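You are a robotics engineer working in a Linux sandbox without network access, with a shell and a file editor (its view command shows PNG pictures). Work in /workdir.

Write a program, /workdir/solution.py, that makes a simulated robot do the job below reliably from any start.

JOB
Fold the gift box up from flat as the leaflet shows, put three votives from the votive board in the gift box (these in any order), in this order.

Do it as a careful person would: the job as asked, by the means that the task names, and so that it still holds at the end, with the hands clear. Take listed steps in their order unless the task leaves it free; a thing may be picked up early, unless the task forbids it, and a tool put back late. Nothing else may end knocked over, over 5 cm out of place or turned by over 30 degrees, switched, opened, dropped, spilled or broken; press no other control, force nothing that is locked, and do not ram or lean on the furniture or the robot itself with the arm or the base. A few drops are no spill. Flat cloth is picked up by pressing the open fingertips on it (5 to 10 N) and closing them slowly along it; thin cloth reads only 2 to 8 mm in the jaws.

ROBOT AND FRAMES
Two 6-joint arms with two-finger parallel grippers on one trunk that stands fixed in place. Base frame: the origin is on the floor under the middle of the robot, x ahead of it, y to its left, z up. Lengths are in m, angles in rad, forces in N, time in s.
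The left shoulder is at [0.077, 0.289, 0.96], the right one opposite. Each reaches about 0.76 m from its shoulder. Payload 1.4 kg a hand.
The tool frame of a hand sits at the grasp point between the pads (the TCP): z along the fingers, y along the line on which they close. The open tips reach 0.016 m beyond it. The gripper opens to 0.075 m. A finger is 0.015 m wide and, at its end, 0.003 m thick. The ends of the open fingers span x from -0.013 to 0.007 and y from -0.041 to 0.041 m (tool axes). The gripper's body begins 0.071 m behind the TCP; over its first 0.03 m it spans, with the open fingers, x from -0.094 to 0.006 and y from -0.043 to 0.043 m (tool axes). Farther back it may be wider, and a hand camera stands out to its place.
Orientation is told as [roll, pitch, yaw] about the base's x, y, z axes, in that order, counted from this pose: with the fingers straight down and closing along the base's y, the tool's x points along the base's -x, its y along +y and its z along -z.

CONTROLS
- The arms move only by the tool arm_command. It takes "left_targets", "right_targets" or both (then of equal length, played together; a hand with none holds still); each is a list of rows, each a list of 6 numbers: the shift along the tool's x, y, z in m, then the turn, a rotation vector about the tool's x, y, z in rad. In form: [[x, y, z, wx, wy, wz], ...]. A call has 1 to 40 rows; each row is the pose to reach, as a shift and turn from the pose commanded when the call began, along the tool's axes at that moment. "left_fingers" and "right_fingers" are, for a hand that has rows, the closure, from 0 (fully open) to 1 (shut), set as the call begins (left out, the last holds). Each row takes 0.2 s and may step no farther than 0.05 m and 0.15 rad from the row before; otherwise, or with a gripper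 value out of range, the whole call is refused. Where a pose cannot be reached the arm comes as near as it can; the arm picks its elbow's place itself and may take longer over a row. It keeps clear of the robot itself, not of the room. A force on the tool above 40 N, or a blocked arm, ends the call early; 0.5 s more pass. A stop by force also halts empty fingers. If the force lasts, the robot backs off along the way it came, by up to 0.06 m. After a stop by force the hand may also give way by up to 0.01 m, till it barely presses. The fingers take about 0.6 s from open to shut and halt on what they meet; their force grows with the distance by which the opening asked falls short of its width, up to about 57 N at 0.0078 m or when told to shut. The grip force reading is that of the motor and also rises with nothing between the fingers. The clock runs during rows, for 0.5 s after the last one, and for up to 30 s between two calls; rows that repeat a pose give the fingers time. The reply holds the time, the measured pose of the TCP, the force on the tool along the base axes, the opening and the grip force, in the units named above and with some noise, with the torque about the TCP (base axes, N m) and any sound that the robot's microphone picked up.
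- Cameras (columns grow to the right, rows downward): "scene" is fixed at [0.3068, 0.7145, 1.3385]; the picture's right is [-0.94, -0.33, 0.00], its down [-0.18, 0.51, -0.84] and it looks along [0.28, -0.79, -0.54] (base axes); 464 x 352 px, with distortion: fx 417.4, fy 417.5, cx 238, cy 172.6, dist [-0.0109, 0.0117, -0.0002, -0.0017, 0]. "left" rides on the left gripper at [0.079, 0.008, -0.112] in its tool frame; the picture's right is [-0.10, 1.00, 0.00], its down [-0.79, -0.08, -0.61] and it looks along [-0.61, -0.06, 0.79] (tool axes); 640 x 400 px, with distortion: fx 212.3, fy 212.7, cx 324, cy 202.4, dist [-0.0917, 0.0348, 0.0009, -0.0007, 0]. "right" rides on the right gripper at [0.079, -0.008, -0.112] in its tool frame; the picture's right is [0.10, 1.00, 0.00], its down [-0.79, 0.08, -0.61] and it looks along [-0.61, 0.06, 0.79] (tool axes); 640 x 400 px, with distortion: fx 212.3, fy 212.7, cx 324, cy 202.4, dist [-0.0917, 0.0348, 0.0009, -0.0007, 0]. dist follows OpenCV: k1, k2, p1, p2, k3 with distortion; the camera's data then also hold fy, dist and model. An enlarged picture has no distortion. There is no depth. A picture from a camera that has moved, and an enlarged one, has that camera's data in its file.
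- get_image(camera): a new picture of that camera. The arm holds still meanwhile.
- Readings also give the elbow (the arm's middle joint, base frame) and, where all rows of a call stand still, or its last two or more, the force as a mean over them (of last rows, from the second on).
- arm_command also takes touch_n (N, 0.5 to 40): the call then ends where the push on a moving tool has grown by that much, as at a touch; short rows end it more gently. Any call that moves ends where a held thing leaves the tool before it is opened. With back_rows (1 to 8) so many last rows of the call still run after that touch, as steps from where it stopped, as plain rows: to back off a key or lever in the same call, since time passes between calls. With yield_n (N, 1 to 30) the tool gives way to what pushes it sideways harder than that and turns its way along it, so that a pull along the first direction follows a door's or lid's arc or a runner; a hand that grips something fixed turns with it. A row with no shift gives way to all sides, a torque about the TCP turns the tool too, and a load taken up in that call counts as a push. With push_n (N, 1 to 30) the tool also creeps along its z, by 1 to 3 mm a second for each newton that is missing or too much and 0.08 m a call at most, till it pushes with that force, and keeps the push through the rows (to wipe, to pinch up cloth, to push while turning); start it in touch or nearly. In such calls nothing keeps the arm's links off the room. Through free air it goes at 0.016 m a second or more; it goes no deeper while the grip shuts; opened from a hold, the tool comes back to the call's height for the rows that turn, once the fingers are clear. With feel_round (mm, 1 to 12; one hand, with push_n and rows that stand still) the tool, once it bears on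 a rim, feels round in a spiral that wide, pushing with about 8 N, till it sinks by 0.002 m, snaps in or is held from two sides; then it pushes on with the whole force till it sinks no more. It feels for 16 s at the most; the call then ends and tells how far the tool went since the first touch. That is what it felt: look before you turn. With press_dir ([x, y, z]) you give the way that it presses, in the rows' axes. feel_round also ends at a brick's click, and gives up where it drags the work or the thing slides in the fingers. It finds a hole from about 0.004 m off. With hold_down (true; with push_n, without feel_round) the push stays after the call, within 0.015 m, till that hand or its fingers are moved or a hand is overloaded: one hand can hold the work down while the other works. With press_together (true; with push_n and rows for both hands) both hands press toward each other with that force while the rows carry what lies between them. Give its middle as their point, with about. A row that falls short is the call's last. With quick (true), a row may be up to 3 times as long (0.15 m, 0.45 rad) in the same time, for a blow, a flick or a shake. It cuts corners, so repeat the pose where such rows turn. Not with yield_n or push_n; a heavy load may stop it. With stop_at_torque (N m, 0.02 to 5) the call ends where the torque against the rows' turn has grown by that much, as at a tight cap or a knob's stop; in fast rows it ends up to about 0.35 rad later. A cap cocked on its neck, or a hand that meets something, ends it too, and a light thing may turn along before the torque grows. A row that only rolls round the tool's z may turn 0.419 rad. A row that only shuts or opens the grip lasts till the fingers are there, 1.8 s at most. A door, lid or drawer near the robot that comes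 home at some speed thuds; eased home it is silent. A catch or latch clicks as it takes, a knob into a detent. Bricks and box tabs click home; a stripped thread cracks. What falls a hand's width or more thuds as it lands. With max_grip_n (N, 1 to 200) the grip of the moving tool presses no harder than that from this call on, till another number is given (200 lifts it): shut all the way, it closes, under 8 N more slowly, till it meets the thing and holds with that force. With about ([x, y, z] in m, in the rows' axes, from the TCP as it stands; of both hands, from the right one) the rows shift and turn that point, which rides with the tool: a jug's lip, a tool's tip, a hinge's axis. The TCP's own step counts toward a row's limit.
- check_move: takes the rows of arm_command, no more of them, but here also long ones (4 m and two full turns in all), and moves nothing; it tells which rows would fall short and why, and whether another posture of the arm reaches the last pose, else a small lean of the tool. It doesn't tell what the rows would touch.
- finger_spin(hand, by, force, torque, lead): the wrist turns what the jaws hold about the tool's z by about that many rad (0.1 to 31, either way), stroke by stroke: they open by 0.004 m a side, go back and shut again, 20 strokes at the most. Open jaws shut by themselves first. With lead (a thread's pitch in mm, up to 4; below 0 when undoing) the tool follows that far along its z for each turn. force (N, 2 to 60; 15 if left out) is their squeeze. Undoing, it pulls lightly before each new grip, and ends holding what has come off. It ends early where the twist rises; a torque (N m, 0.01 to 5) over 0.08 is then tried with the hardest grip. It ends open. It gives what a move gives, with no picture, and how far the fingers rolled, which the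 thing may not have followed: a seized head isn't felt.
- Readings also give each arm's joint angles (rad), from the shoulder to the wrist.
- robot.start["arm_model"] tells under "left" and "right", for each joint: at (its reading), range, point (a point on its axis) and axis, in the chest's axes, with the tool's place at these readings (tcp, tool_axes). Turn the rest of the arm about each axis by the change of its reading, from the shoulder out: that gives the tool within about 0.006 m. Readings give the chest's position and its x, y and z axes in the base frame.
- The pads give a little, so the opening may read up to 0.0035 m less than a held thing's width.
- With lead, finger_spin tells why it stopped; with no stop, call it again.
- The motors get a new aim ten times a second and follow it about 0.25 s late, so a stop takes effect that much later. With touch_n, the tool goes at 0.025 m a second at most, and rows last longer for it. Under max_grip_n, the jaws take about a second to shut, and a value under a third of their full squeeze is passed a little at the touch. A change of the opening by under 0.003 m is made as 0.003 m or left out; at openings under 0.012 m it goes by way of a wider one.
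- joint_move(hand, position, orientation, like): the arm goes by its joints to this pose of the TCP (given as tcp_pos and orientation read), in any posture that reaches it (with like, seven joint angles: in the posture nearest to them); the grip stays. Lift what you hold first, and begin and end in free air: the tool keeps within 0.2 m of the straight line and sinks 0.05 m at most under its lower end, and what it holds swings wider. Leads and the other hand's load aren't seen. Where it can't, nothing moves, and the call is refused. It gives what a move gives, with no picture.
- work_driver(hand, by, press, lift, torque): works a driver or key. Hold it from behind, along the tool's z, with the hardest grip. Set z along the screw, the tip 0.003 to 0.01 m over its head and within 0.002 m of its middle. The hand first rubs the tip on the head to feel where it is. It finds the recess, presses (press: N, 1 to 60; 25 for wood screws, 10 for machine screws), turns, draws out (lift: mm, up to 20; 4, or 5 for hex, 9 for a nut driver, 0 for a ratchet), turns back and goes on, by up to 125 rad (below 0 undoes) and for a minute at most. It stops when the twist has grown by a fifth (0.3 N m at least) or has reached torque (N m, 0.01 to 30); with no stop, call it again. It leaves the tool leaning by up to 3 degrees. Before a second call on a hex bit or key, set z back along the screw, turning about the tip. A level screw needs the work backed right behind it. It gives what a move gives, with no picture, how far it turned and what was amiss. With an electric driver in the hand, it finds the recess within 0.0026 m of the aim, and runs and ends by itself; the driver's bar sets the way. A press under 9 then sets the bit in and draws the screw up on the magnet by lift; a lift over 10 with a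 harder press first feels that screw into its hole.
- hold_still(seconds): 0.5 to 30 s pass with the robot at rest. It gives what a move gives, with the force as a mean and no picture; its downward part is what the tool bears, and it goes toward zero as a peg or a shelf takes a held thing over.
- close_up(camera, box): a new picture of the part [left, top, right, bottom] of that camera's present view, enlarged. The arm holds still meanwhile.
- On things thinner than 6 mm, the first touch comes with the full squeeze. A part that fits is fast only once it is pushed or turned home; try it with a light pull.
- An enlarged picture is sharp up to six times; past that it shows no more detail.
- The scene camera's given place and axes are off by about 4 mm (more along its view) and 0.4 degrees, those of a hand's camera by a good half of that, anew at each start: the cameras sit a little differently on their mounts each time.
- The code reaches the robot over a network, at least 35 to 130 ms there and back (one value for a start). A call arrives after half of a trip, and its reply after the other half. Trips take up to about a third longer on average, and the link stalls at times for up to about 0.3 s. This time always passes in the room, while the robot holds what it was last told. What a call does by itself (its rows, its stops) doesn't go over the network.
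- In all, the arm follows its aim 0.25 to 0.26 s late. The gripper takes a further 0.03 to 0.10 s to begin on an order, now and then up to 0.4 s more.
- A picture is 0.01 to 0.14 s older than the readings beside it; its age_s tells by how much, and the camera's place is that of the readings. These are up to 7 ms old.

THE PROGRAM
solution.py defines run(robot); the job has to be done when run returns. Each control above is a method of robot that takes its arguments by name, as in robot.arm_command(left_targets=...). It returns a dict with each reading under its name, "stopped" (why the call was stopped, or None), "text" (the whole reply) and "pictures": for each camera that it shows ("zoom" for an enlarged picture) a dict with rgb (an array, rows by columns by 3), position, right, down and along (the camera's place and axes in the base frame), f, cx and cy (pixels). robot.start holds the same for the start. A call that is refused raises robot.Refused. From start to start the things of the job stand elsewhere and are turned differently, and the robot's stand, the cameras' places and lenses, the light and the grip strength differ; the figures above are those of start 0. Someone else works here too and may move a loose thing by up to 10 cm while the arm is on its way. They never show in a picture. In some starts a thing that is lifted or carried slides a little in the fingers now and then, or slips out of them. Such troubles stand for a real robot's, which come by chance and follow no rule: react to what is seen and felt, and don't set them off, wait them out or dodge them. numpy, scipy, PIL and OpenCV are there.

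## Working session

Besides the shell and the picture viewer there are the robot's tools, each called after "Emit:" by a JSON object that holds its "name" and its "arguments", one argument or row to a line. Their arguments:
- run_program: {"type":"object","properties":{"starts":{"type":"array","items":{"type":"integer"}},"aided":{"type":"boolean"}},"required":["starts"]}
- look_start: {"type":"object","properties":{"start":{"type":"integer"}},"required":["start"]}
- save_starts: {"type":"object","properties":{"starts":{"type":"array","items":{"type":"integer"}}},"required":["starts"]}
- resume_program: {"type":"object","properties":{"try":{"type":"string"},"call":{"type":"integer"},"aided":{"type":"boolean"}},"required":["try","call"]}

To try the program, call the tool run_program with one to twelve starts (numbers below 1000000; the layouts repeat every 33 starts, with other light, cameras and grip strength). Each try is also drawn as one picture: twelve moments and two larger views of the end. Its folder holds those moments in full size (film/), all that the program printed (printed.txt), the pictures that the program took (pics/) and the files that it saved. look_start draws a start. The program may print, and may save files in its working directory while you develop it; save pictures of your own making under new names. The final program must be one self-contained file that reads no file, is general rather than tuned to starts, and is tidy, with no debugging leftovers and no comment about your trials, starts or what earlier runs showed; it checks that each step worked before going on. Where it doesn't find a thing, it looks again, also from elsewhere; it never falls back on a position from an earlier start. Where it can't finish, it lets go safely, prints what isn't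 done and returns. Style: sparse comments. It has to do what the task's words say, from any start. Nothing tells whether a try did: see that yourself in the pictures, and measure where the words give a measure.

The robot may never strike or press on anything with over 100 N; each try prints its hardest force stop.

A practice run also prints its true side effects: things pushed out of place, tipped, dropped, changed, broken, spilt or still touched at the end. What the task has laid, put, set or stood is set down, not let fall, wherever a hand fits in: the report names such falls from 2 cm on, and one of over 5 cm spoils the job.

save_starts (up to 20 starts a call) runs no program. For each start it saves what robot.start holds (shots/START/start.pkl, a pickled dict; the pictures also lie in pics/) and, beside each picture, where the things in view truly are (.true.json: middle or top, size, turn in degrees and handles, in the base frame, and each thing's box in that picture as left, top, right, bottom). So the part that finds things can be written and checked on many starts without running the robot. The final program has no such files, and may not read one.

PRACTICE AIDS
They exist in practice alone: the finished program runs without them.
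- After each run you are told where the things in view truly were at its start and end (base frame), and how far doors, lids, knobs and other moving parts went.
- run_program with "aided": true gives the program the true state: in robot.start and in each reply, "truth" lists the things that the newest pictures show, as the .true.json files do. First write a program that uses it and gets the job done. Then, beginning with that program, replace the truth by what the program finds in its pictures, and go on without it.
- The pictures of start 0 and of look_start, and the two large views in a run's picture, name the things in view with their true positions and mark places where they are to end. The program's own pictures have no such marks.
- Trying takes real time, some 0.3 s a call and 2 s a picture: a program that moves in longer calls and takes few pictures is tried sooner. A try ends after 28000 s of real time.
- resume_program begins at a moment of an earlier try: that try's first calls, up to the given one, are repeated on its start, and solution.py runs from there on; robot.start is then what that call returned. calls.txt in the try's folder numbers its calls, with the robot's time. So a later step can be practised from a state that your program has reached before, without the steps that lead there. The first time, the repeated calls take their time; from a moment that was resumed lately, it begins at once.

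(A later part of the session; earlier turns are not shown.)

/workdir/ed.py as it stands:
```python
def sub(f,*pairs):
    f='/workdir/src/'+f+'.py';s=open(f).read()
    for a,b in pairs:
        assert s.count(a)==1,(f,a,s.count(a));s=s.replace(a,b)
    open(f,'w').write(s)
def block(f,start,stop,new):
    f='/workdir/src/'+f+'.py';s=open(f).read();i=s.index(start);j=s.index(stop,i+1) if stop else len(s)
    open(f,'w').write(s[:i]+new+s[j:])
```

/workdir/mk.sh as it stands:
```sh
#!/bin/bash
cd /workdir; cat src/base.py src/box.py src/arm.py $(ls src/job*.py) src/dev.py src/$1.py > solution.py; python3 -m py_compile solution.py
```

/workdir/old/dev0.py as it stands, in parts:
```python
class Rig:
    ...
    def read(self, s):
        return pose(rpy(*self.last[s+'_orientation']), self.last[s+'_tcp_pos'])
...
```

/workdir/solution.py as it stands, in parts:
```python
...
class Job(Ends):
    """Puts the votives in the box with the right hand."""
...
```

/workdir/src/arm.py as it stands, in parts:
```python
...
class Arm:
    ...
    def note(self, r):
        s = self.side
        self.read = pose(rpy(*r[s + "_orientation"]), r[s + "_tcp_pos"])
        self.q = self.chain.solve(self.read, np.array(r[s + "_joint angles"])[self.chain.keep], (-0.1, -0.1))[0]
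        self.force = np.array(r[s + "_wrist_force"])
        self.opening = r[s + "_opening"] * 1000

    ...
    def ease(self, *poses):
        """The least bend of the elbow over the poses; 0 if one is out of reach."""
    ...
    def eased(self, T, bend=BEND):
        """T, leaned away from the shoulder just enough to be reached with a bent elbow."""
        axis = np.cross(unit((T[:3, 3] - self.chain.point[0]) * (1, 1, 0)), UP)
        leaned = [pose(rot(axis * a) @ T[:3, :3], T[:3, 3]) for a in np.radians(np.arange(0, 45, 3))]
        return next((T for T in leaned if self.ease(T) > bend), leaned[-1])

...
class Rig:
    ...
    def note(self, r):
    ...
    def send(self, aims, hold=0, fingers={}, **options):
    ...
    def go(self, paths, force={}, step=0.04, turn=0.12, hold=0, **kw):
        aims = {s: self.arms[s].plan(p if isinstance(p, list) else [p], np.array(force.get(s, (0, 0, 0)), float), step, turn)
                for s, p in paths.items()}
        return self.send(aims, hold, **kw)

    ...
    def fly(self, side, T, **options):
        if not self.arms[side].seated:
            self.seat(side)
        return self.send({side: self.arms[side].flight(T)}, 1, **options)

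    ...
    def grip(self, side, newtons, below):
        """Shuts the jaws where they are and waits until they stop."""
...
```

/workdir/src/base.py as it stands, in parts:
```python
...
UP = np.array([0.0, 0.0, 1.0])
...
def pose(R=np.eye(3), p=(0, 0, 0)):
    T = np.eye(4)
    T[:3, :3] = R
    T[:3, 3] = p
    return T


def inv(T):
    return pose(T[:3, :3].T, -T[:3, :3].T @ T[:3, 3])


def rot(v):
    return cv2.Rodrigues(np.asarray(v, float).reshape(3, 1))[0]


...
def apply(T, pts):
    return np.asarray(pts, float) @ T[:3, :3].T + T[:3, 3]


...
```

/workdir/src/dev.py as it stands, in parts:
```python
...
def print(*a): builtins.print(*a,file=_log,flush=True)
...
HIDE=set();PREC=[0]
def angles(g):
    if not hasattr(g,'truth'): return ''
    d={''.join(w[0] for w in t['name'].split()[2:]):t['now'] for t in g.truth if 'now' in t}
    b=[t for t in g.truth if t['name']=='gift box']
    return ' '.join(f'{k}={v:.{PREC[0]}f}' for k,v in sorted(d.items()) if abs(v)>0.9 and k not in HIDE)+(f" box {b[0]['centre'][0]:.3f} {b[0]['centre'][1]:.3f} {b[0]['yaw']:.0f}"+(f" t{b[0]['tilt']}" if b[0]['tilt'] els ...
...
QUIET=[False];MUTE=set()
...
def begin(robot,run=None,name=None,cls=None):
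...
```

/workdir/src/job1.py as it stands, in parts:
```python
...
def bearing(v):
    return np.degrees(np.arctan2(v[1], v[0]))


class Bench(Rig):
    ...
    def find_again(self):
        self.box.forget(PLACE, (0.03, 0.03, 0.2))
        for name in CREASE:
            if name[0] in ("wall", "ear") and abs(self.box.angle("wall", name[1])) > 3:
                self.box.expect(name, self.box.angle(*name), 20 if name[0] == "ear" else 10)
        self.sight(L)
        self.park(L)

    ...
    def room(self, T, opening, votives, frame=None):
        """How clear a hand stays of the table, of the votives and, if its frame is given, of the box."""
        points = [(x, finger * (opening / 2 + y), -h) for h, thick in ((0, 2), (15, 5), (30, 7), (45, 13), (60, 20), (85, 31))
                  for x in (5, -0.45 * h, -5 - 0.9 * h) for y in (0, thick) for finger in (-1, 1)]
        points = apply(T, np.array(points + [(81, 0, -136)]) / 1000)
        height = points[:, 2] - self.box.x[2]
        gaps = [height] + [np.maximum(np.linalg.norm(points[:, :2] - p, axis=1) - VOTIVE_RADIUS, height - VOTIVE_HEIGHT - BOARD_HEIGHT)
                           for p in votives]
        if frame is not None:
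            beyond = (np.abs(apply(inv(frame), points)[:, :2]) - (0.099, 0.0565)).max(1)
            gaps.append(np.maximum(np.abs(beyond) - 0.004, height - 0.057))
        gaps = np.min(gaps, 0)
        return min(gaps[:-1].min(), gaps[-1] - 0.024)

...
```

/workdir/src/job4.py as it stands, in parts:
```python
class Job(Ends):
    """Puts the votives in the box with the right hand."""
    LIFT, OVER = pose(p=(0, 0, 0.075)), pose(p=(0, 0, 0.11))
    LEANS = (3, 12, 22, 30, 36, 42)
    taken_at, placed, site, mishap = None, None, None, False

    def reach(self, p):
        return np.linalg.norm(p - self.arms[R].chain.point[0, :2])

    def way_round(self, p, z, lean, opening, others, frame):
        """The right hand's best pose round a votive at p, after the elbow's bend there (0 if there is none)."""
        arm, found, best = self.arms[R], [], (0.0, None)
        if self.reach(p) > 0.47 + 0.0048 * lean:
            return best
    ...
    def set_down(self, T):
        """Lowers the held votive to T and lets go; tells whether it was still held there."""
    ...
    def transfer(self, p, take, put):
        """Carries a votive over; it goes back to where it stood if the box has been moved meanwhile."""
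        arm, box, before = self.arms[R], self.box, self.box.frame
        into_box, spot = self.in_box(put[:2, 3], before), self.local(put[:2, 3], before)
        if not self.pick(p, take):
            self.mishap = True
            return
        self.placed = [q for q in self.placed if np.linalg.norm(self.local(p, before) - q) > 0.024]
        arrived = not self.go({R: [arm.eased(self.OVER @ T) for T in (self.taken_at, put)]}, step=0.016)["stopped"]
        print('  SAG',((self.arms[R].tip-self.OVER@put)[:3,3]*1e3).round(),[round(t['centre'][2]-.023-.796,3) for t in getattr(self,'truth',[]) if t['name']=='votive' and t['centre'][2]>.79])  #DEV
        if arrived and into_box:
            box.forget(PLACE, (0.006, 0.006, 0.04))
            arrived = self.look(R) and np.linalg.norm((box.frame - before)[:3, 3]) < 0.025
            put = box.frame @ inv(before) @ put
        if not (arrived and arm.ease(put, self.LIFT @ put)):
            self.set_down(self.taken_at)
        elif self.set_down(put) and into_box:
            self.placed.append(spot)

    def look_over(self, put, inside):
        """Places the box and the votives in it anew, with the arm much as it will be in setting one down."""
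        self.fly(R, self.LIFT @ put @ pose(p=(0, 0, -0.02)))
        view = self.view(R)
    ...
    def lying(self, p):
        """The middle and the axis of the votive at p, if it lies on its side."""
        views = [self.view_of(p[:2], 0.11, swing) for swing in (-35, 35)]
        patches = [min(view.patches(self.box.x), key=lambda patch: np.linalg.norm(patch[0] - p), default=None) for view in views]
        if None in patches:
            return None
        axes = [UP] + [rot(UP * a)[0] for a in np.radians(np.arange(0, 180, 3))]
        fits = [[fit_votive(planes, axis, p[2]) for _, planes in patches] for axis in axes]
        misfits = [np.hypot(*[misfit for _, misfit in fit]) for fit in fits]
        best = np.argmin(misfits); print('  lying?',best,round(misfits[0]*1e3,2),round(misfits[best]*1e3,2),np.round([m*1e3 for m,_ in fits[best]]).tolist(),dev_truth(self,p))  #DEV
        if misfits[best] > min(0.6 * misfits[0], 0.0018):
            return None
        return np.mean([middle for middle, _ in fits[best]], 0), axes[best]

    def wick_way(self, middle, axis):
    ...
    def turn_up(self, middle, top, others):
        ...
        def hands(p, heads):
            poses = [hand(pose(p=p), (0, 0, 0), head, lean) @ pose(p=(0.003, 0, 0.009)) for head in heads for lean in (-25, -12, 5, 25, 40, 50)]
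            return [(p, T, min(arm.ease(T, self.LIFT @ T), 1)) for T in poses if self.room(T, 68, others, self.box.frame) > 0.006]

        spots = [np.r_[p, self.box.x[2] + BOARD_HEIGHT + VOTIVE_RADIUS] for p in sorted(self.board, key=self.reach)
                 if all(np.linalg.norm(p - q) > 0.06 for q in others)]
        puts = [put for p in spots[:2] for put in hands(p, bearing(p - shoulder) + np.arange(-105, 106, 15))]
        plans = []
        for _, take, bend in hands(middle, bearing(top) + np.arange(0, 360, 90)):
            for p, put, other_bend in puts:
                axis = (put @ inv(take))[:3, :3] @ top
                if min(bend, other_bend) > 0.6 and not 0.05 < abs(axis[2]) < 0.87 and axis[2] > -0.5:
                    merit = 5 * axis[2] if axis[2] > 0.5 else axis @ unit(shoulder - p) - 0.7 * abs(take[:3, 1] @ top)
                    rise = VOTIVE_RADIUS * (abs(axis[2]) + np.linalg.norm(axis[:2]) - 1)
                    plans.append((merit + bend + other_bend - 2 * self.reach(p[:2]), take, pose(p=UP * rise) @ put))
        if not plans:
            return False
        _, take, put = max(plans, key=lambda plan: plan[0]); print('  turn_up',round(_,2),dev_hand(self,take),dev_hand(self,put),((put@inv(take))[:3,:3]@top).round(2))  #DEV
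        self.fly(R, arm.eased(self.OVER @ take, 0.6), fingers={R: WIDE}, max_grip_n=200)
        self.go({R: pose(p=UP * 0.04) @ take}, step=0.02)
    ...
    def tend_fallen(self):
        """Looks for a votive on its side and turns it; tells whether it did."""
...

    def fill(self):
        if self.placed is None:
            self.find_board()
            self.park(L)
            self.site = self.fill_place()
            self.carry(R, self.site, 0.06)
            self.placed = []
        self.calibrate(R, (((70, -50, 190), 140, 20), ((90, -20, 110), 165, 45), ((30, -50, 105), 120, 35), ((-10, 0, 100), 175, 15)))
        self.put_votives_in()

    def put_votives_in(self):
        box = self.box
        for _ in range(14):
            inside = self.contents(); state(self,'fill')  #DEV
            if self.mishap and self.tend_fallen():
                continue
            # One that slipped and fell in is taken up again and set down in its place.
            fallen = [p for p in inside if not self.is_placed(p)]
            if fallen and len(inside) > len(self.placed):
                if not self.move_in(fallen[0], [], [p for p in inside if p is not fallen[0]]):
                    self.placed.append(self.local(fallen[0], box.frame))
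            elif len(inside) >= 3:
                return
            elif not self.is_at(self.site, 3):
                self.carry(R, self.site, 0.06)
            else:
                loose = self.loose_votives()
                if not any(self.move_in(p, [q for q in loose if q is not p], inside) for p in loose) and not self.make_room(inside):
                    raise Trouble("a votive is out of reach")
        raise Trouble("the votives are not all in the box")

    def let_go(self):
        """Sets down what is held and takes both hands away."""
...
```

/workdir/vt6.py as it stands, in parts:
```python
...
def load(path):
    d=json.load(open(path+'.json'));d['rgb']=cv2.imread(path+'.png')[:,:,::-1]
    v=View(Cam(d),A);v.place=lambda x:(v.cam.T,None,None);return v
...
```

```bash
cd /workdir && python3 - <<'E'
import sys;sys.path.insert(0,'/workdir')
from ed import *
sub('job4',('''            if self.mishap and self.tend_fallen():
                continue
''','''            self.mishap = self.mishap and self.tend_fallen()
            if self.mishap:
                continue
'''),
('''    def fill(self):
        if self.placed is None:''','''    def fill(self):
        self.mishap = self.placed is not None
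        if self.placed is None:'''),
('''        arrived = not self.go({R: [arm.eased(self.OVER @ T) for T in (self.taken_at, put)]}, step=0.016)["stopped"]
''','''        self.mishap = bool(self.go({R: [arm.eased(self.OVER @ T) for T in (self.taken_at, put)]}, step=0.016)["stopped"])
        arrived = not self.mishap
'''))
E
cat > src/e2.py <<'E'
import json
class Faulty(Job):
    def pick(self,p,take):
        ok=Job.pick(self,p,take);self.npick+=1
        if ok and self.npick in self.drops:
            a=self.arms[R];s,tilt=self.drops[self.npick]
            T=self.OVER@self.taken_at
            T=pose(p=np.r_[s*(self.box.x[:2]-T[:2,3]),0])@T
            self.go({R:[a.eased(self.OVER@self.taken_at),a.eased(T@pose(rot(np.radians(tilt))))]},step=.016)
            self.send({R:[a.aim]},3,{R:60},max_grip_n=200);self.grip(R,25,5)
            print('DROPPED',s,tilt)
        return ok
def result(g):
    g.note(g.robot.get_image(camera='scene'))
    print('RESULT',[((np.array(t['centre'])*1e3).round().tolist(),t['tilt']) for t in g.truth if t['name']=='votive'],angles(g)[-24:])
def run(robot):
    cfg=json.load(open('/workdir/e2.json'))
    g=begin(robot,cfg['run'],cfg['ck'],Faulty);g.npick=0;g.drops={int(k):v for k,v in cfg['drops'].items()};QUIET[0]=True
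    HIDE.update('bw fw lbe lfe liw low lwt rbe rfe riw row rwt'.split())
    for attempt in range(3):
        try:
            if attempt: g.find_again();g.fill()
            else: g.put_votives_in()
            print('DONE');break
        except Exception:
            import traceback;print(traceback.format_exc()[-700:]);g.let_go()
    g.let_go();result(g)
E
echo '{"run":"110_start329","ck":"fill_1","drops":{"1":[0.3,[25,20,0]],"3":[0.1,[-30,0,0]]}}' > e2.json; ./mk.sh e2
```

```text
(no output)
```

Emit:
{"name": "resume_program", "arguments": {
  "try": "110_start329",
  "call": 554,
  "aided": true
}}

```text
start 329: the program ran to its end; ended at 1892 s after 560 calls; force stops 0; side effects: none; picture: runs/118_start329/film.png
truly, at the start (base frame, m): gift box middle [0.439, 0.152, 0.741], turned -109.0 degrees; votive middle [0.543, -0.26, 0.769], turned -147.0 degrees; gift box inside top [0.443, 0.151, 0.743], turned -109.0 degrees; votive middle [0.496, -0.187, 0.769], turned -147.0 degrees; votive middle [0.449, -0.114, 0.769], turned -147.0 degrees; gift box right front ear middle [0.322, 0.06, 0.741], turned to -0.0 degrees (shut 90.0, open 0.0); gift box front wall middle [0.36, 0.178, 0.741], turned to -0.0 degrees (shut 90.0, open 0.0); gift box right outer wall middle [0.398, 0.029, 0.741], turned to 0.0 degrees (shut 90.0, open 0.0); gift box right wall top middle [0.388, 0.0, 0.741], turned to -0.0 degrees (shut 90.0, open 0.0); gift box right inner wall middle [0.379, -0.027, 0.741], turned to -0.0 degrees (shut 90.0, open 0.0); gift box right back ear middle [0.477, 0.008, 0.741], turned to 0.0 degrees (shut 90.0, open 0.0); gift box left front ear middle [0.401, 0.296, 0.741], turned to -0.0 degrees (shut 90.0, open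 0.0); gift box back wall middle [0.518, 0.125, 0.741], turned to -0.0 degrees (shut 90.0, open 0.0); gift box left outer wall middle [0.48, 0.275, 0.741], turned to 0.0 degrees (shut 90.0, open 0.0); gift box left wall top middle [0.49, 0.303, 0.741], turned to -0.0 degrees (shut 90.0, open 0.0); gift box left back ear middle [0.556, 0.244, 0.741], turned to 0.0 degrees (shut 90.0, open 0.0)
truly, at the end (base frame, m): gift box middle [0.371, 0.057, 0.741], turned 87.0 degrees; votive middle [0.372, 0.117, 0.766], turned -108.0 degrees; gift box inside top [0.367, 0.057, 0.743], turned 87.0 degrees; votive middle [0.368, 0.056, 0.766], turned -65.0 degrees; votive middle [0.364, -0.002, 0.766], turned -62.0 degrees; mailing box middle [0.428, 0.579, 0.762], turned 85.0 degrees; gift box right wall top middle [0.376, 0.157, 0.795], turned to 88.2 degrees (shut 90.0, open 0.0); gift box right outer wall middle [0.376, 0.16, 0.768], turned to 89.5 degrees (shut 90.0, open 0.0); gift box right inner wall middle [0.376, 0.153, 0.769], turned to 91.1 degrees (shut 90.0, open 0.0); gift box right front ear middle [0.408, 0.155, 0.767], turned to 89.5 degrees (shut 90.0, open 0.0); votive board middle [0.503, -0.185, 0.743], turned -147.0 degrees; gift box left wall top middle [0.366, -0.043, 0.795], turned to 88.8 degrees (shut 90.0, open 0.0); gift box left outer wall middle [0.366, -0.047, 0.768], turned to 89.5 degrees (shut 90.0, open 0.0); gift box left inner wall middle [0.366, -0.039, 0.769], turned to 90.4 degrees (shut 90.0, open 0.0); gift box back wall middle [0.315, 0.06, 0.768], turned to 90.0 degrees (shut 90.0, open 0.0); gift box front wall middle [0.428, 0.054, 0.768], turned to 89.4 degrees (shut 90.0, open 0.0)
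truly, parts that move: gift box right front ear turns from 90 (shut) to 0 (open) degrees: -0 at the start, -52 to 172 on the way, 89.5 at the end; gift box front wall turns from 90 (shut) to 0 (open) degrees: -0 at the start, -0 to 156.4 on the way, 89.4 at the end; gift box right outer wall turns from 90 (shut) to 0 (open) degrees: 0 at the start, -2.9 to 90.5 on the way, 89.5 at the end; gift box right wall top turns from 90 (shut) to 0 (open) degrees: -0 at the start, -0 to 100 on the way, 88.2 at the end; gift box right inner wall turns from 90 (shut) to 0 (open) degrees: -0 at the start, -0 to 110.6 on the way, 91.1 at the end; gift box right back ear turns from 90 (shut) to 0 (open) degrees: 0 at the start, -39.3 to 172 on the way, 89.5 at the end; gift box left front ear turns from 90 (shut) to 0 (open) degrees: -0 at the start, -52 to 172 on the way, 89.5 at the end; gift box back wall turns from 90 (shut) to 0 (open) degrees: -0 at the start, -0 to 152.7 on the way, 90 at the end
```

```bash
cd /workdir; cut -c1-200 runs/118_start329/log.txt | grep -v "moved:\|round:" | head -150; cat runs/118_start329/printed.txt | head
```

```text
  votives [ 454 -109][5 5 0]
> fill_1 #557 clicks 2  box 0.371 0.056 87
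  votives [ 545 -257][2 3 0] [ 448 -113][-1  1  0] [ 496 -185][0 2 0]
  votives 
stance 22.0 -0.029
  votives [ 551 -257][ 8  3 -2] [ 503 -184][ 7  3 -3] [ 453 -110][ 4  4 -3]
  votives [ 555 -258][12  2 -2] [ 504 -183][ 8  4 -2] [ 454 -108][ 5  6 -3]
   gripped: +[146.5 81.5 17.1] -[186.4 102.2 16.9] al 0.4 w 44.9 N 21 F [1 0 4]  box 0.371 0.056 87
DROPPED 0.3 [25, 20, 0]
  SAG [-1.  1.  3.] []
  BEND r set_down 39 z 0.93
  BEND r view_of 39 z 0.98
  votives 
> fill_2 #584 clicks 2  box 0.371 0.057 87
  lying? 30 3.79 0.88 [[442.0, -75.0, 765.0], [440.0, -72.0, 766.0]] | T [439. -81. 769.] tilt 89 yaw 180.0
  votives [ 545 -256][2 4 0] [ 496 -184][0 3 0]
  wick -0.04 0.44 end [ 0.05 -1.    0.  ]
  turn_up 5.96 [r 0.45 swing -118 lean -25] [r 0.44 swing -89 lean 50] [ 0.11 -0.23  0.97]
  votives 
> fill_3 #612 clicks 2  box 0.371 0.057 87
  lying? 31 3.86 0.93 [[442.0, -76.0, 765.0], [441.0, -72.0, 766.0]] | T [440. -81. 769.] tilt 89 yaw 180.0
  votives [ 545 -257][2 3 0] [ 500 -184][0 2 0]
  wick -0.02 0.44 end [ 0. -1.  0.]
  turn_up 5.96 [r 0.45 swing -121 lean -25] [r 0.44 swing -89 lean 50] [ 0.11 -0.23  0.97]
  votives 
> fill_4 #639 clicks 2  box 0.371 0.057 87
  lying? 30 3.81 0.96 [[442.0, -76.0, 765.0], [441.0, -72.0, 766.0]] | T [440. -81. 769.] tilt 89 yaw 180.0
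  votives [ 545 -256][1 4 0] [ 503 -183][0 2 0]
  wick -0.03 0.44 end [ 0.05 -1.    0.  ]
  turn_up 5.96 [r 0.45 swing -118 lean -25] [r 0.44 swing -89 lean 50] [ 0.11 -0.23  0.97]
  votives 
> fill_5 #666 clicks 2  box 0.371 0.057 87
  lying? 30 3.82 1.01 [[443.0, -76.0, 764.0], [442.0, -72.0, 766.0]] | T [441. -80. 769.] tilt 89 yaw 180.0
  votives [ 546 -256][1 4 0] [ 506 -182][0 2 0]
  wick -0.03 0.44 end [ 0.05 -1.    0.  ]
  turn_up 5.96 [r 0.45 swing -118 lean -25] [r 0.44 swing -74 lean 50] [ 0.17 -0.2   0.97]
  votives 
> fill_6 #692 clicks 2  box 0.371 0.057 87
  lying? 30 3.87 0.88 [[444.0, -75.0, 765.0], [442.0, -72.0, 766.0]] | T [441. -80. 769.] tilt 89 yaw 180.0
  votives [ 547 -256][2 4 0] [ 510 -181][0 2 0]
  wick -0.04 0.44 end [ 0.05 -1.    0.  ]
  turn_up 5.96 [r 0.45 swing -118 lean -25] [r 0.44 swing -89 lean 50] [ 0.11 -0.23  0.97]
  votives [ 519 -175][6 8 1]
> fill_7 #720 clicks 2  box 0.371 0.057 87
  lying? 31 3.75 1.0 [[444.0, -75.0, 765.0], [443.0, -71.0, 766.0]] | T [442. -80. 769.] tilt 89 yaw 180.0
  votives [ 547 -256][1 4 0] [ 512 -180][-1  3  0]
  wick -0.03 0.44 end [ 0. -1.  0.]
  turn_up 5.96 [r 0.45 swing -121 lean -25] [r 0.44 swing -89 lean 50] [ 0.11 -0.23  0.97]
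  votives 
> fill_8 #748 clicks 2  box 0.371 0.057 87
  lying? 30 3.85 0.98 [[445.0, -75.0, 765.0], [443.0, -72.0, 766.0]] | T [443. -80. 769.] tilt 89 yaw 180.0
  votives [ 548 -256][2 3 0] [ 516 -179][0 3 0]
  wick -0.02 0.44 end [ 0.05 -1.    0.  ]
  turn_up 5.96 [r 0.45 swing -118 lean -25] [r 0.44 swing -89 lean 50] [ 0.11 -0.23  0.97]
  votives [ 527 -173][7 8 1]
> fill_9 #776 clicks 2  box 0.371 0.057 87
  lying? 30 3.82 0.91 [[446.0, -75.0, 765.0], [444.0, -71.0, 766.0]] | T [443. -80. 769.] tilt 89 yaw 180.0
  votives [ 549 -256][2 3 0] [ 519 -179][-1  2  0]
  wick -0.03 0.44 end [ 0.05 -1.    0.  ]
  turn_up 5.96 [r 0.45 swing -118 lean -25] [r 0.44 swing -89 lean 50] [ 0.11 -0.23  0.97]
  votives [ 529 -172][6 8 1]
> fill_10 #802 clicks 2  box 0.371 0.057 87
  lying? 30 3.9 0.92 [[446.0, -75.0, 765.0], [445.0, -71.0, 766.0]] | T [444. -80. 769.] tilt 89 yaw 180.0
  votives [ 549 -255][1 4 0] [ 522 -178][-1  2  0]
  wick -0.03 0.44 end [ 0.05 -1.    0.  ]
  turn_up 5.96 [r 0.45 swing -118 lean -25] [r 0.44 swing -89 lean 50] [ 0.11 -0.23  0.97]
  votives [ 533 -172][7 7 0]
> fill_11 #828 clicks 2  box 0.371 0.057 87
  lying? 30 3.89 0.87 [[447.0, -75.0, 765.0], [446.0, -71.0, 766.0]] | T [445. -80. 769.] tilt 89 yaw 180.0
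  votives [ 550 -255][1 4 0] [ 525 -177][-1  2  0]
  wick -0.03 0.44 end [ 0.05 -1.    0.  ]
  turn_up 5.96 [r 0.45 swing -118 lean -25] [r 0.44 swing -89 lean 50] [ 0.11 -0.23  0.97]
  votives [ 536 -170][7 9 0]
> fill_12 #854 clicks 2  box 0.371 0.057 87
  lying? 30 3.84 0.89 [[448.0, -75.0, 765.0], [446.0, -71.0, 766.0]] | T [445. -80. 769.] tilt 89 yaw 180.0
  votives [ 551 -255][1 4 0] [ 529 -176][0 3 0]
  wick -0.03 0.44 end [ 0.05 -1.    0.  ]
  turn_up 5.96 [r 0.45 swing -118 lean -25] [r 0.44 swing -89 lean 50] [ 0.11 -0.23  0.97]
  votives [ 539 -170][7 8 0]
> fill_13 #881 clicks 2  box 0.371 0.057 87
  lying? 30 3.88 0.91 [[448.0, -75.0, 765.0], [447.0, -71.0, 766.0]] | T [446. -79. 769.] tilt 89 yaw 180.0
  votives [ 552 -254][1 4 0] [ 531 -175][-1  3  0]
  wick -0.03 0.44 end [ 0.05 -1.    0.  ]
  turn_up 5.96 [r 0.45 swing -118 lean -25] [r 0.44 swing -89 lean 50] [ 0.11 -0.23  0.97]
   gripped: +[123.4 101.8 15.1] -[127.0 57.0 15.1] al 0.0 w 44.9 N 22 F [ 1 -1  2]  box 0.371 0.057 87
   put: +[170.4 110.6 25.1] -[190.4 70.3 25.1] al -0.0 w 44.9 N 22 F [ 0 -1  3]  box 0.371 0.057 87
  votives [ 538 -169][6 9 0] [ 452 -102][4 7 0]
> fill_14 #912 clicks 2  box 0.371 0.057 87
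  lying? 0 0.93 0.93 [[556.0, -257.0, 766.0], [556.0, -253.0, 768.0]] | T [ 551. -258.  769.] tilt 0 yaw -147.0
  lying? 0 1.08 1.08 [[451.0, -106.0, 768.0], [450.0, -101.0, 768.0]] | T [ 448. -109.  769.] tilt 0 yaw -167.0
  lying? 0 0.51 0.51 [[539.0, -176.0, 766.0], [538.0, -171.0, 766.0]] | T [ 532. -178.  769.] tilt 0 yaw -150.0
  votives [ 554 -253][3 5 0] [ 533 -173][1 5 0] [ 447 -107][-1  2  0]
  votives 
stance 22.0 -0.029
  votives [ 558 -254][ 7  4 -2] [ 539 -173][ 7  5 -3] [ 451 -106][ 3  3 -3]
  votives [ 562 -255][11  3 -3] [ 544 -173][12  5 -4] [ 453 -104][ 5  5 -3]
   gripped: +[144.7 80.5 17.8] -[184.2 101.3 17.6] al 0.3 w 44.6 N 22 F [ 1 -1  2]  box 0.371 0.057 87
  SAG [-4.  0. -1.] [0.051]
   put: +[-66.6 -22.6 23.9] -[-63.4 21.9 24.0] al -0.1 w 44.6 N 22 F [-1  0  5]  box 0.371 0.057 87
Traceback (most recent call last):
  File "solution.py", line 1881, in run
    else: g.put_votives_in()
          ~~~~~~~~~~~~~~~~^^
  File "solution.py", line 1689, in put_votives_in
    raise Trouble("the votives are not all in the box")
<run_path>.Trouble: the votives are not all in the box

  BEND r let_go 36 z 0.90
  votives [ 540 -172][8 6 0] [372 122][0 5 3]
> fill_15 #987 clicks 2  box 0.371 0.057 87
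  lying? 0 1.04 1.04 [[557.0, -257.0, 766.0], [557.0, -252.0, 767.0]] | T [ 551. -258.  769.] tilt 0 yaw -147.0
  lying? 0 0.56 0.56 [[539.0, -173.0, 766.0], [538.0, -170.0, 766.0]] | T [ 532. -178.  769.] tilt 0 yaw -150.0
  votives [365 112][-7 -5  3] [ 554 -253][3 5 0] [ 533 -173][1 5 0]
  votives [368 126][-4  9  1]
stance 12.0 -0.03
  votives [ 556 -254][ 5  4 -3] [ 536 -173][ 4  5 -5]
  votives [ 559 -255][ 8  3 -4] [ 537 -173][ 5  5 -3]
   gripped: +[210.9 171.3 13.5] -[254.1 183.7 13.6] al -0.2 w 44.9 N 21 F [0 0 2]  box 0.371 0.057 87
  TEXT heard: thud
DROPPED 0.1 [-30, 0, 0]
  SAG [-2.  2.  1.] []
  BEND r set_down 32 z 0.93
  BEND r view_of 35 z 0.98
  votives [ 520 -151][7 6 0] [372 122][0 5 3]
> fill_16 #1029 clicks 2  box 0.371 0.057 87
  lying? 0 0.87 0.87 [[556.0, -257.0, 766.0], [557.0, -252.0, 767.0]] | T [ 551. -258.  769.] tilt 0 yaw -147.0
  lying? 0 0.53 0.53 [[519.0, -153.0, 766.0], [518.0, -149.0, 766.0]] | T [ 513. -157.  769.] tilt 0 yaw -143.0
  votives [368 109][-4 -8  3] [ 554 -256][3 2 0] [ 514 -156][ 1  1 -1]
  votives [369 126][-3  9  1]
stance 12.0 -0.03
  votives [ 557 -254][ 6  4 -4] [ 517 -152][ 4  5 -4]
  votives [ 560 -253][ 9  5 -3] [ 518 -150][ 5  7 -3]
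   gripped: +[186.1 150.4 15.6] -[228.8 165.1 15.3] al 0.3 w 45.2 N 22 F [ 2 -4  0]  box 0.371 0.057 87
  SAG [-2.  2.  0.] [0.062]
   put: +[-2.8 -25.8 14.9] -[-8.2 19.1 14.4] al 0.6 w 45.2 N 22 F [-1  1  1]  box 0.371 0.057 87
  votives [372 122][0 5 3] [369  60][1 4 2]
> fill_17 #1078 clicks 2  box 0.371 0.057 87
  votives [366 110][-6 -7  3] [364  51][-4 -5  3] [ 553 -254][2 4 0]
  votives [368 126][-4  9  2] [366  64][-2  8  1]
stance 12.0 -0.03
  votives [ 555 -255][ 4  3 -1]
  votives [ 557 -255][ 6  3 -2]
   gripped: +[289.9 194.3 16.6] -[334.5 199.9 16.4] al 0.3 w 44.9 N 22 F [ 1 -1  2]  box 0.371 0.057 87
  SAG [-4.  0. -2.] [0.059]
   put: +[57.3 -25.8 14.8] -[55.8 19.1 14.3] al 0.6 w 44.9 N 21 F [-1  0  2]  box 0.371 0.057 87
  votives [370 123][-2  6  3] [367  61][-1  5  3] [364   3][0 5 2]
> fill_18 #1111 clicks 2  box 0.371 0.057 87
DONE
RESULT [([372.0, 117.0, 766.0], 0), ([368.0, 56.0, 766.0], 0), ([364.0, -2.0, 766.0], 0)]  box 0.371 0.057 87
```

```bash
cd /workdir && grep "round:" runs/118_start329/log.txt | cut -c1-110; grep -n "room(" src/*.py; ls runs/118_start329/film | head -20
```

```text
   round: +[137.9 77.0 18.0] -[198.3 108.2 18.0] al -0.1 w 68.0 N 0 F [0 0 1]  box 0.371 0.056 87
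   round: +[123.4 109.8 25.7] -[128.2 42.6 25.1] al 0.5 w 67.3 N 0 F [  4 -10  23]  box 0.371 0.057 87
   round: +[126.1 110.7 25.8] -[127.4 43.4 25.3] al 0.4 w 67.3 N 0 F [  1 -11  25]  box 0.371 0.057 87
   round: +[123.6 111.1 26.5] -[128.3 44.0 26.0] al 0.4 w 67.3 N 0 F [  3 -10  21]  box 0.371 0.057 87
   round: +[125.2 113.3 25.7] -[129.4 46.2 25.2] al 0.4 w 67.3 N 0 F [ 2 -9 24]  box 0.371 0.057 87
   round: +[124.1 114.1 26.3] -[128.4 46.9 25.5] al 0.7 w 67.3 N 0 F [ 2 -9 22]  box 0.371 0.057 87
   round: +[125.9 112.7 25.9] -[127.1 45.8 25.5] al 0.4 w 67.0 N 0 F [  2 -11  23]  box 0.371 0.057 87
   round: +[123.3 112.4 26.1] -[128.0 45.6 25.9] al 0.2 w 67.0 N 0 F [  4 -12  23]  box 0.371 0.057 87
   round: +[123.3 113.4 25.3] -[128.1 46.6 24.5] al 0.7 w 67.0 N 0 F [  1 -11  23]  box 0.371 0.057 87
   round: +[124.3 113.3 25.8] -[128.7 46.5 25.8] al -0.0 w 67.0 N 0 F [  3 -13  24]  box 0.371 0.057 87
   round: +[122.8 114.8 25.8] -[127.6 48.0 25.3] al 0.4 w 67.0 N 0 F [  3 -11  21]  box 0.371 0.057 87
   round: +[124.0 116.7 25.2] -[128.7 49.6 24.6] al 0.5 w 67.3 N 0 F [  3 -11  21]  box 0.371 0.057 87
   round: +[122.9 112.9 17.0] -[128.2 45.1 17.0] al -0.0 w 68.0 N 0 F [0 0 1]  box 0.371 0.057 87
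   round: +[135.0 75.5 18.0] -[194.9 107.0 17.9] al 0.1 w 67.7 N 0 F [0 0 1]  box 0.371 0.057 87
   round: +[199.5 168.4 16.1] -[265.5 187.3 16.3] al -0.2 w 68.6 N 0 F [0 1 1]  box 0.371 0.057 87
   round: +[176.0 146.6 17.2] -[240.4 168.6 17.0] al 0.2 w 68.0 N 0 F [ 1 -4  0]  box 0.371 0.057 87
   round: +[279.9 194.0 18.9] -[347.4 202.4 18.9] al -0.0 w 68.0 N 0 F [0 1 0]  box 0.371 0.057 87
src/dev.py:122:        if a.ease(T,g.LIFT@T)>.6 and g.room(T,75,others,g.box.frame)>.01: break
src/job1.py:167:    def room(self, T, opening, votives, frame=None):
src/job3.py:20:            cramp = min(self.room(frame @ hold, 32, self.board) - 0.005, 0)
src/job4.py:20:            found.append((min(self.room(T, opening, others, frame), 0.012), T))
src/job4.py:189:    def make_room(self, inside):
src/job4.py:232:            return [(p, T, min(arm.ease(T, self.LIFT @ T), 1)) for T in poses if self.room(T, 68, others, self.box.frame) > 0.006]
src/job4.py:298:                if not any(self.move_in(p, [q for q in loose if q is not p], inside) for p in loose) and not self.make_room(inside):
00_0s.png
01_50s.png
02_94s.png
03_188s.png
04_297s.png
05_458s.png
06_636s.png
07_787s.png
08_973s.png
09_1331s.png
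10_1644s.png
11_1892s.png
```

```bash
cd /workdir && python3 - <<'E'
import sys;sys.path.insert(0,'/workdir')
from ed import *
sub('job1',('''        points = apply(T, np.array(points + [(81, 0, -136)]) / 1000)
''','''        body = [(x, y, -87) for x in (-97, -70, -45) for y in (-43, -15, 15, 43)]
        points = apply(T, np.array(points + body + [(81, 0, -136)]) / 1000)
'''))
sub('job4',
('''    taken_at, placed, site, mishap = None, None, None, False
''','''    taken_at, placed, site, mishap, missed = None, None, None, False, ()
'''),
('''        if misfits[best] > min(0.6 * misfits[0], 0.0018):
            return None
        return np.mean([middle for middle, _ in fits[best]], 0), axes[best]
''','''        a, b = (middle for middle, _ in fits[best])
        if misfits[best] > min(0.6 * misfits[0], 0.0018) or np.linalg.norm(a - b) > 0.016:
            return None
        return (a + b) / 2, axes[best]
'''),
('''        for _, take, bend in hands(middle, bearing(top) + np.arange(0, 360, 90)):
''','''        for _, take, bend in hands(middle, bearing(top) + np.arange(0, 360, 90)):
            if any(np.abs((take - T)[:3] * (1, 1, 1, 10)).max() < 0.25 for T in self.missed):
                continue
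'''),
('''            self.set_down(put)
        return True

    def tend''','''            self.set_down(put)
        else:
            self.missed += (take,)
        return True

    def tend'''))
E
echo '{"run":"110_start329","ck":"fill_1","drops":{"1":[0.3,[25,20,0]],"3":[0.25,[-30,-20,0]]}}' > e2.json; ./mk.sh e2
```

```text
(no output)
```

Emit:
{"name": "resume_program", "arguments": {
  "try": "110_start329",
  "call": 554,
  "aided": true
}}

```text
start 329: the program ran to its end; ended at 1264 s after 195 calls; force stops 0; side effects: none; picture: runs/119_start329/film.png
truly, at the start (base frame, m): gift box middle [0.439, 0.152, 0.741], turned -109.0 degrees; votive middle [0.543, -0.26, 0.769], turned -147.0 degrees; gift box inside top [0.443, 0.151, 0.743], turned -109.0 degrees; votive middle [0.496, -0.187, 0.769], turned -147.0 degrees; votive middle [0.449, -0.114, 0.769], turned -147.0 degrees; gift box right front ear middle [0.322, 0.06, 0.741], turned to -0.0 degrees (shut 90.0, open 0.0); gift box front wall middle [0.36, 0.178, 0.741], turned to -0.0 degrees (shut 90.0, open 0.0); gift box right outer wall middle [0.398, 0.029, 0.741], turned to 0.0 degrees (shut 90.0, open 0.0); gift box right wall top middle [0.388, 0.0, 0.741], turned to -0.0 degrees (shut 90.0, open 0.0); gift box right inner wall middle [0.379, -0.027, 0.741], turned to -0.0 degrees (shut 90.0, open 0.0); gift box right back ear middle [0.477, 0.008, 0.741], turned to 0.0 degrees (shut 90.0, open 0.0); gift box left front ear middle [0.401, 0.296, 0.741], turned to -0.0 degrees (shut 90.0, open 0.0); gift box back wall middle [0.518, 0.125, 0.741], turned to -0.0 degrees (shut 90.0, open 0.0); gift box left outer wall middle [0.48, 0.275, 0.741],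 turned to 0.0 degrees (shut 90.0, open 0.0); gift box left wall top middle [0.49, 0.303, 0.741], turned to -0.0 degrees (shut 90.0, open 0.0); gift box left back ear middle [0.556, 0.244, 0.741], turned to 0.0 degrees (shut 90.0, open 0.0)
truly, at the end (base frame, m): gift box middle [0.371, 0.057, 0.741], turned 87.0 degrees; votive middle [0.371, 0.121, 0.766], turned -141.0 degrees; gift box inside top [0.367, 0.057, 0.743], turned 87.0 degrees; votive middle [0.368, 0.064, 0.766], turned -44.0 degrees; votive middle [0.363, 0.005, 0.766], turned -62.0 degrees; mailing box middle [0.428, 0.579, 0.762], turned 85.0 degrees; gift box right wall top middle [0.376, 0.157, 0.795], turned to 88.2 degrees (shut 90.0, open 0.0); gift box right outer wall middle [0.376, 0.16, 0.768], turned to 89.5 degrees (shut 90.0, open 0.0); gift box right inner wall middle [0.376, 0.153, 0.769], turned to 91.1 degrees (shut 90.0, open 0.0); votive board middle [0.496, -0.187, 0.743], turned -147.0 degrees; gift box right front ear middle [0.408, 0.155, 0.767], turned to 89.5 degrees (shut 90.0, open 0.0); gift box left wall top middle [0.366, -0.043, 0.795], turned to 88.8 degrees (shut 90.0, open 0.0); gift box left outer wall middle [0.366, -0.046, 0.768], turned to 89.5 degrees (shut 90.0, open 0.0); gift box left inner wall middle [0.366, -0.039, 0.769], turned to 90.4 degrees (shut 90.0, open 0.0); gift box back wall middle [0.314, 0.06, 0.768], turned to 90.0 degrees (shut 90.0, open 0.0); gift box front wall middle [0.427, 0.054, 0.768], turned to 89.4 degrees (shut 90.0, open 0.0)
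truly, parts that move: gift box right front ear turns from 90 (shut) to 0 (open) degrees: -0 at the start, -0 to 89.5 on the way, 89.5 at the end; gift box front wall turns from 90 (shut) to 0 (open) degrees: -0 at the start, -0 to 89.4 on the way, 89.4 at the end; gift box right outer wall turns from 90 (shut) to 0 (open) degrees: 0 at the start, 0 to 89.5 on the way, 89.5 at the end; gift box right wall top turns from 90 (shut) to 0 (open) degrees: -0 at the start, -0 to 88.2 on the way, 88.2 at the end; gift box right inner wall turns from 90 (shut) to 0 (open) degrees: -0 at the start, -0 to 91.1 on the way, 91.1 at the end; gift box right back ear turns from 90 (shut) to 0 (open) degrees: 0 at the start, 0 to 89.5 on the way, 89.5 at the end; gift box left front ear turns from 90 (shut) to 0 (open) degrees: -0 at the start, -0 to -0 on the way, -0 at the end; gift box back wall turns from 90 (shut) to 0 (open) degrees: -0 at the start, -0 to 90 on the way, 90 at the end
```

```bash
cd /workdir; cut -c1-160 runs/119_start329/log.txt | grep -v "moved:\|  votives\|BEND\|SAG\|stance" | head -90
```

```text
> fill_1 #557 clicks 2  box 0.371 0.056 87
   round: +[137.1 76.0 17.4] -[197.7 106.9 17.5] al -0.1 w 68.0 N 0 F [ 0 -1  1]  box 0.371 0.056 87
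   gripped: +[146.2 81.0 16.7] -[185.9 101.3 16.5] al 0.3 w 44.6 N 21 F [1 0 4]  box 0.371 0.056 87
DROPPED 0.3 [25, 20, 0]
> fill_2 #584 clicks 2  box 0.371 0.057 87
  lying? 0 0.7 0.7 [[417.0, -230.0, 763.0], [418.0, -226.0, 764.0]] | T [ 414. -232.  763.] tilt 0 yaw 146.0
  lying? 0 0.93 0.93 [[548.0, -259.0, 767.0], [549.0, -254.0, 767.0]] | T [ 543. -260.  769.] tilt 0 yaw -147.0
  lying? 0 1.9 1.9 [[501.0, -183.0, 767.0], [499.0, -179.0, 768.0]] | T [ 496. -187.  769.] tilt 0 yaw -147.0
   round: +[259.1 48.7 15.1] -[325.6 63.0 15.4] al -0.2 w 68.0 N 0 F [1 0 1]  box 0.371 0.057 87
   gripped: +[269.2 51.4 15.0] -[313.4 61.0 15.1] al -0.1 w 45.2 N 22 F [ 0 -1  3]  box 0.371 0.057 87
   put: +[-65.0 -22.8 23.6] -[-61.7 22.2 23.3] al 0.3 w 45.2 N 22 F [-1  0  7]  box 0.371 0.057 87
> fill_3 #638 clicks 2  box 0.371 0.057 87
   round: +[211.7 131.0 17.7] -[277.1 149.8 17.5] al 0.1 w 68.0 N 0 F [ 0 -1  1]  box 0.371 0.057 87
   gripped: +[222.4 133.6 16.5] -[265.9 146.0 16.2] al 0.4 w 45.2 N 22 F [0 0 3]  box 0.371 0.057 87
DROPPED 0.25 [-30, -20, 0]
> fill_4 #666 clicks 2  box 0.371 0.057 87
  lying? 0 0.89 0.89 [[548.0, -259.0, 766.0], [549.0, -255.0, 767.0]] | T [ 543. -260.  769.] tilt 0 yaw -147.0
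  lying? 0 2.64 2.64 [[480.0, -130.0, 763.0], [474.0, -124.0, 767.0]] | T [ 472. -133.  769.] tilt 0 yaw -118.0
   round: +[156.3 96.7 16.5] -[218.7 123.7 16.1] al 0.3 w 68.0 N 0 F [ 0  0 -2]  box 0.371 0.057 87
   gripped: +[166.8 101.2 16.7] -[208.0 119.0 16.4] al 0.3 w 44.9 N 23 F [0 0 1]  box 0.371 0.057 87
   put: +[-3.1 -24.5 15.6] -[-8.4 20.1 15.4] al 0.2 w 44.9 N 22 F [-1  0  4]  box 0.371 0.057 87
> fill_5 #713 clicks 2  box 0.371 0.057 87
   round: +[280.8 185.2 19.6] -[348.3 193.3 19.7] al -0.1 w 68.0 N 0 F [0 0 3]  box 0.371 0.057 87
   gripped: +[290.7 185.6 17.9] -[335.2 191.2 17.6] al 0.3 w 44.9 N 22 F [1 2 5]  box 0.371 0.057 87
   put: +[50.6 -26.6 16.7] -[49.3 18.2 16.0] al 0.9 w 44.9 N 22 F [0 0 2]  box 0.371 0.057 87
> fill_6 #746 clicks 2  box 0.371 0.057 87
DONE
RESULT [([371.0, 121.0, 766.0], 0), ([368.0, 64.0, 766.0], 0), ([363.0, 5.0, 766.0], 0)]  box 0.371 0.057 87
```

```bash
cd /workdir && echo '{"run":"110_start329","ck":"fill_1","drops":{"1":[0.15,[0,0,0]],"3":[0.1,[0,0,0]],"5":[0.2,[0,0,0]]}}' > e2.json
python3 - <<'E'
s=open('/workdir/src/e2.py').read()
s=s.replace("""            self.go({R:[a.eased(self.OVER@self.taken_at),a.eased(T@pose(rot(np.radians(tilt))))]},step=.016)
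""","""            self.go({R:a.eased(self.OVER@self.taken_at)},step=.016)
            rng=np.random.default_rng(self.npick)
            for _ in range(200):
                d=rng.uniform(0,6.28);T2=pose(rot(np.r_[np.cos(d),np.sin(d),0]*np.radians(62))@T[:3,:3],T[:3,3])
                if a.ease(T2)>.6 and T2[2,2]<-.45 and T2[2,0]<.3: break
            else: T2=a.eased(T)
            self.fly(R,T2);tilt=((T2@inv(self.taken_at))[:3,:3]@UP).round(2)
""")
open('/workdir/src/e2.py','w').write(s)
E
./mk.sh e2
```

```text
(no output)
```

Emit:
{"name": "resume_program", "arguments": {
  "try": "110_start329",
  "call": 554,
  "aided": true
}}

```text
start 329: the program ran to its end; ended at 1750 s after 464 calls; force stops 0; side effects: none; picture: runs/120_start329/film.png
truly, at the start (base frame, m): gift box middle [0.439, 0.152, 0.741], turned -109.0 degrees; votive middle [0.543, -0.26, 0.769], turned -147.0 degrees; gift box inside top [0.443, 0.151, 0.743], turned -109.0 degrees; votive middle [0.496, -0.187, 0.769], turned -147.0 degrees; votive middle [0.449, -0.114, 0.769], turned -147.0 degrees; gift box right front ear middle [0.322, 0.06, 0.741], turned to -0.0 degrees (shut 90.0, open 0.0); gift box front wall middle [0.36, 0.178, 0.741], turned to -0.0 degrees (shut 90.0, open 0.0); gift box right outer wall middle [0.398, 0.029, 0.741], turned to 0.0 degrees (shut 90.0, open 0.0); gift box right wall top middle [0.388, 0.0, 0.741], turned to -0.0 degrees (shut 90.0, open 0.0); gift box right inner wall middle [0.379, -0.027, 0.741], turned to -0.0 degrees (shut 90.0, open 0.0); gift box right back ear middle [0.477, 0.008, 0.741], turned to 0.0 degrees (shut 90.0, open 0.0); gift box left front ear middle [0.401, 0.296, 0.741], turned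 to -0.0 degrees (shut 90.0, open 0.0); gift box back wall middle [0.518, 0.125, 0.741], turned to -0.0 degrees (shut 90.0, open 0.0); gift box left outer wall middle [0.48, 0.275, 0.741], turned to 0.0 degrees (shut 90.0, open 0.0); gift box left wall top middle [0.49, 0.303, 0.741], turned to -0.0 degrees (shut 90.0, open 0.0); gift box left back ear middle [0.556, 0.244, 0.741], turned to 0.0 degrees (shut 90.0, open 0.0)
truly, at the end (base frame, m): gift box middle [0.37, 0.061, 0.741], turned 87.0 degrees; votive middle [0.365, -0.002, 0.766], turned 62.0 degrees; gift box inside top [0.366, 0.061, 0.743], turned 87.0 degrees; votive middle [0.371, 0.115, 0.766], turned -78.0 degrees; votive middle [0.369, 0.067, 0.766], turned -89.0 degrees; mailing box middle [0.428, 0.579, 0.762], turned 85.0 degrees; gift box right wall top middle [0.376, 0.161, 0.795], turned to 88.2 degrees (shut 90.0, open 0.0); gift box right outer wall middle [0.376, 0.164, 0.768], turned to 89.5 degrees (shut 90.0, open 0.0); gift box right inner wall middle [0.376, 0.157, 0.769], turned to 91.1 degrees (shut 90.0, open 0.0); votive board middle [0.496, -0.187, 0.743], turned -147.0 degrees; gift box right front ear middle [0.408, 0.159, 0.767], turned to 89.5 degrees (shut 90.0, open 0.0); gift box left wall top middle [0.365, -0.04, 0.795], turned to 88.8 degrees (shut 90.0, open 0.0); gift box left outer wall middle [0.364, -0.043, 0.768], turned to 89.5 degrees (shut 90.0, open 0.0); gift box left inner wall middle [0.365, -0.036, 0.769], turned to 90.4 degrees (shut 90.0, open 0.0); gift box back wall middle [0.314, 0.064, 0.768], turned to 90.0 degrees (shut 90.0, open 0.0); gift box front wall middle [0.427, 0.057, 0.768], turned to 89.4 degrees (shut 90.0, open 0.0)
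truly, parts that move: gift box right front ear turns from 90 (shut) to 0 (open) degrees: -0 at the start, -0 to 89.5 on the way, 89.5 at the end; gift box front wall turns from 90 (shut) to 0 (open) degrees: -0 at the start, -0 to 89.4 on the way, 89.4 at the end; gift box right outer wall turns from 90 (shut) to 0 (open) degrees: 0 at the start, 0 to 89.5 on the way, 89.5 at the end; gift box right wall top turns from 90 (shut) to 0 (open) degrees: -0 at the start, -0 to 88.2 on the way, 88.2 at the end; gift box right inner wall turns from 90 (shut) to 0 (open) degrees: -0 at the start, -0 to 91.1 on the way, 91.1 at the end; gift box right back ear turns from 90 (shut) to 0 (open) degrees: 0 at the start, 0 to 89.5 on the way, 89.5 at the end; gift box left front ear turns from 90 (shut) to 0 (open) degrees: -0 at the start, -0 to -0 on the way, -0 at the end; gift box back wall turns from 90 (shut) to 0 (open) degrees: -0 at the start, -0 to 90 on the way, 90 at the end
```

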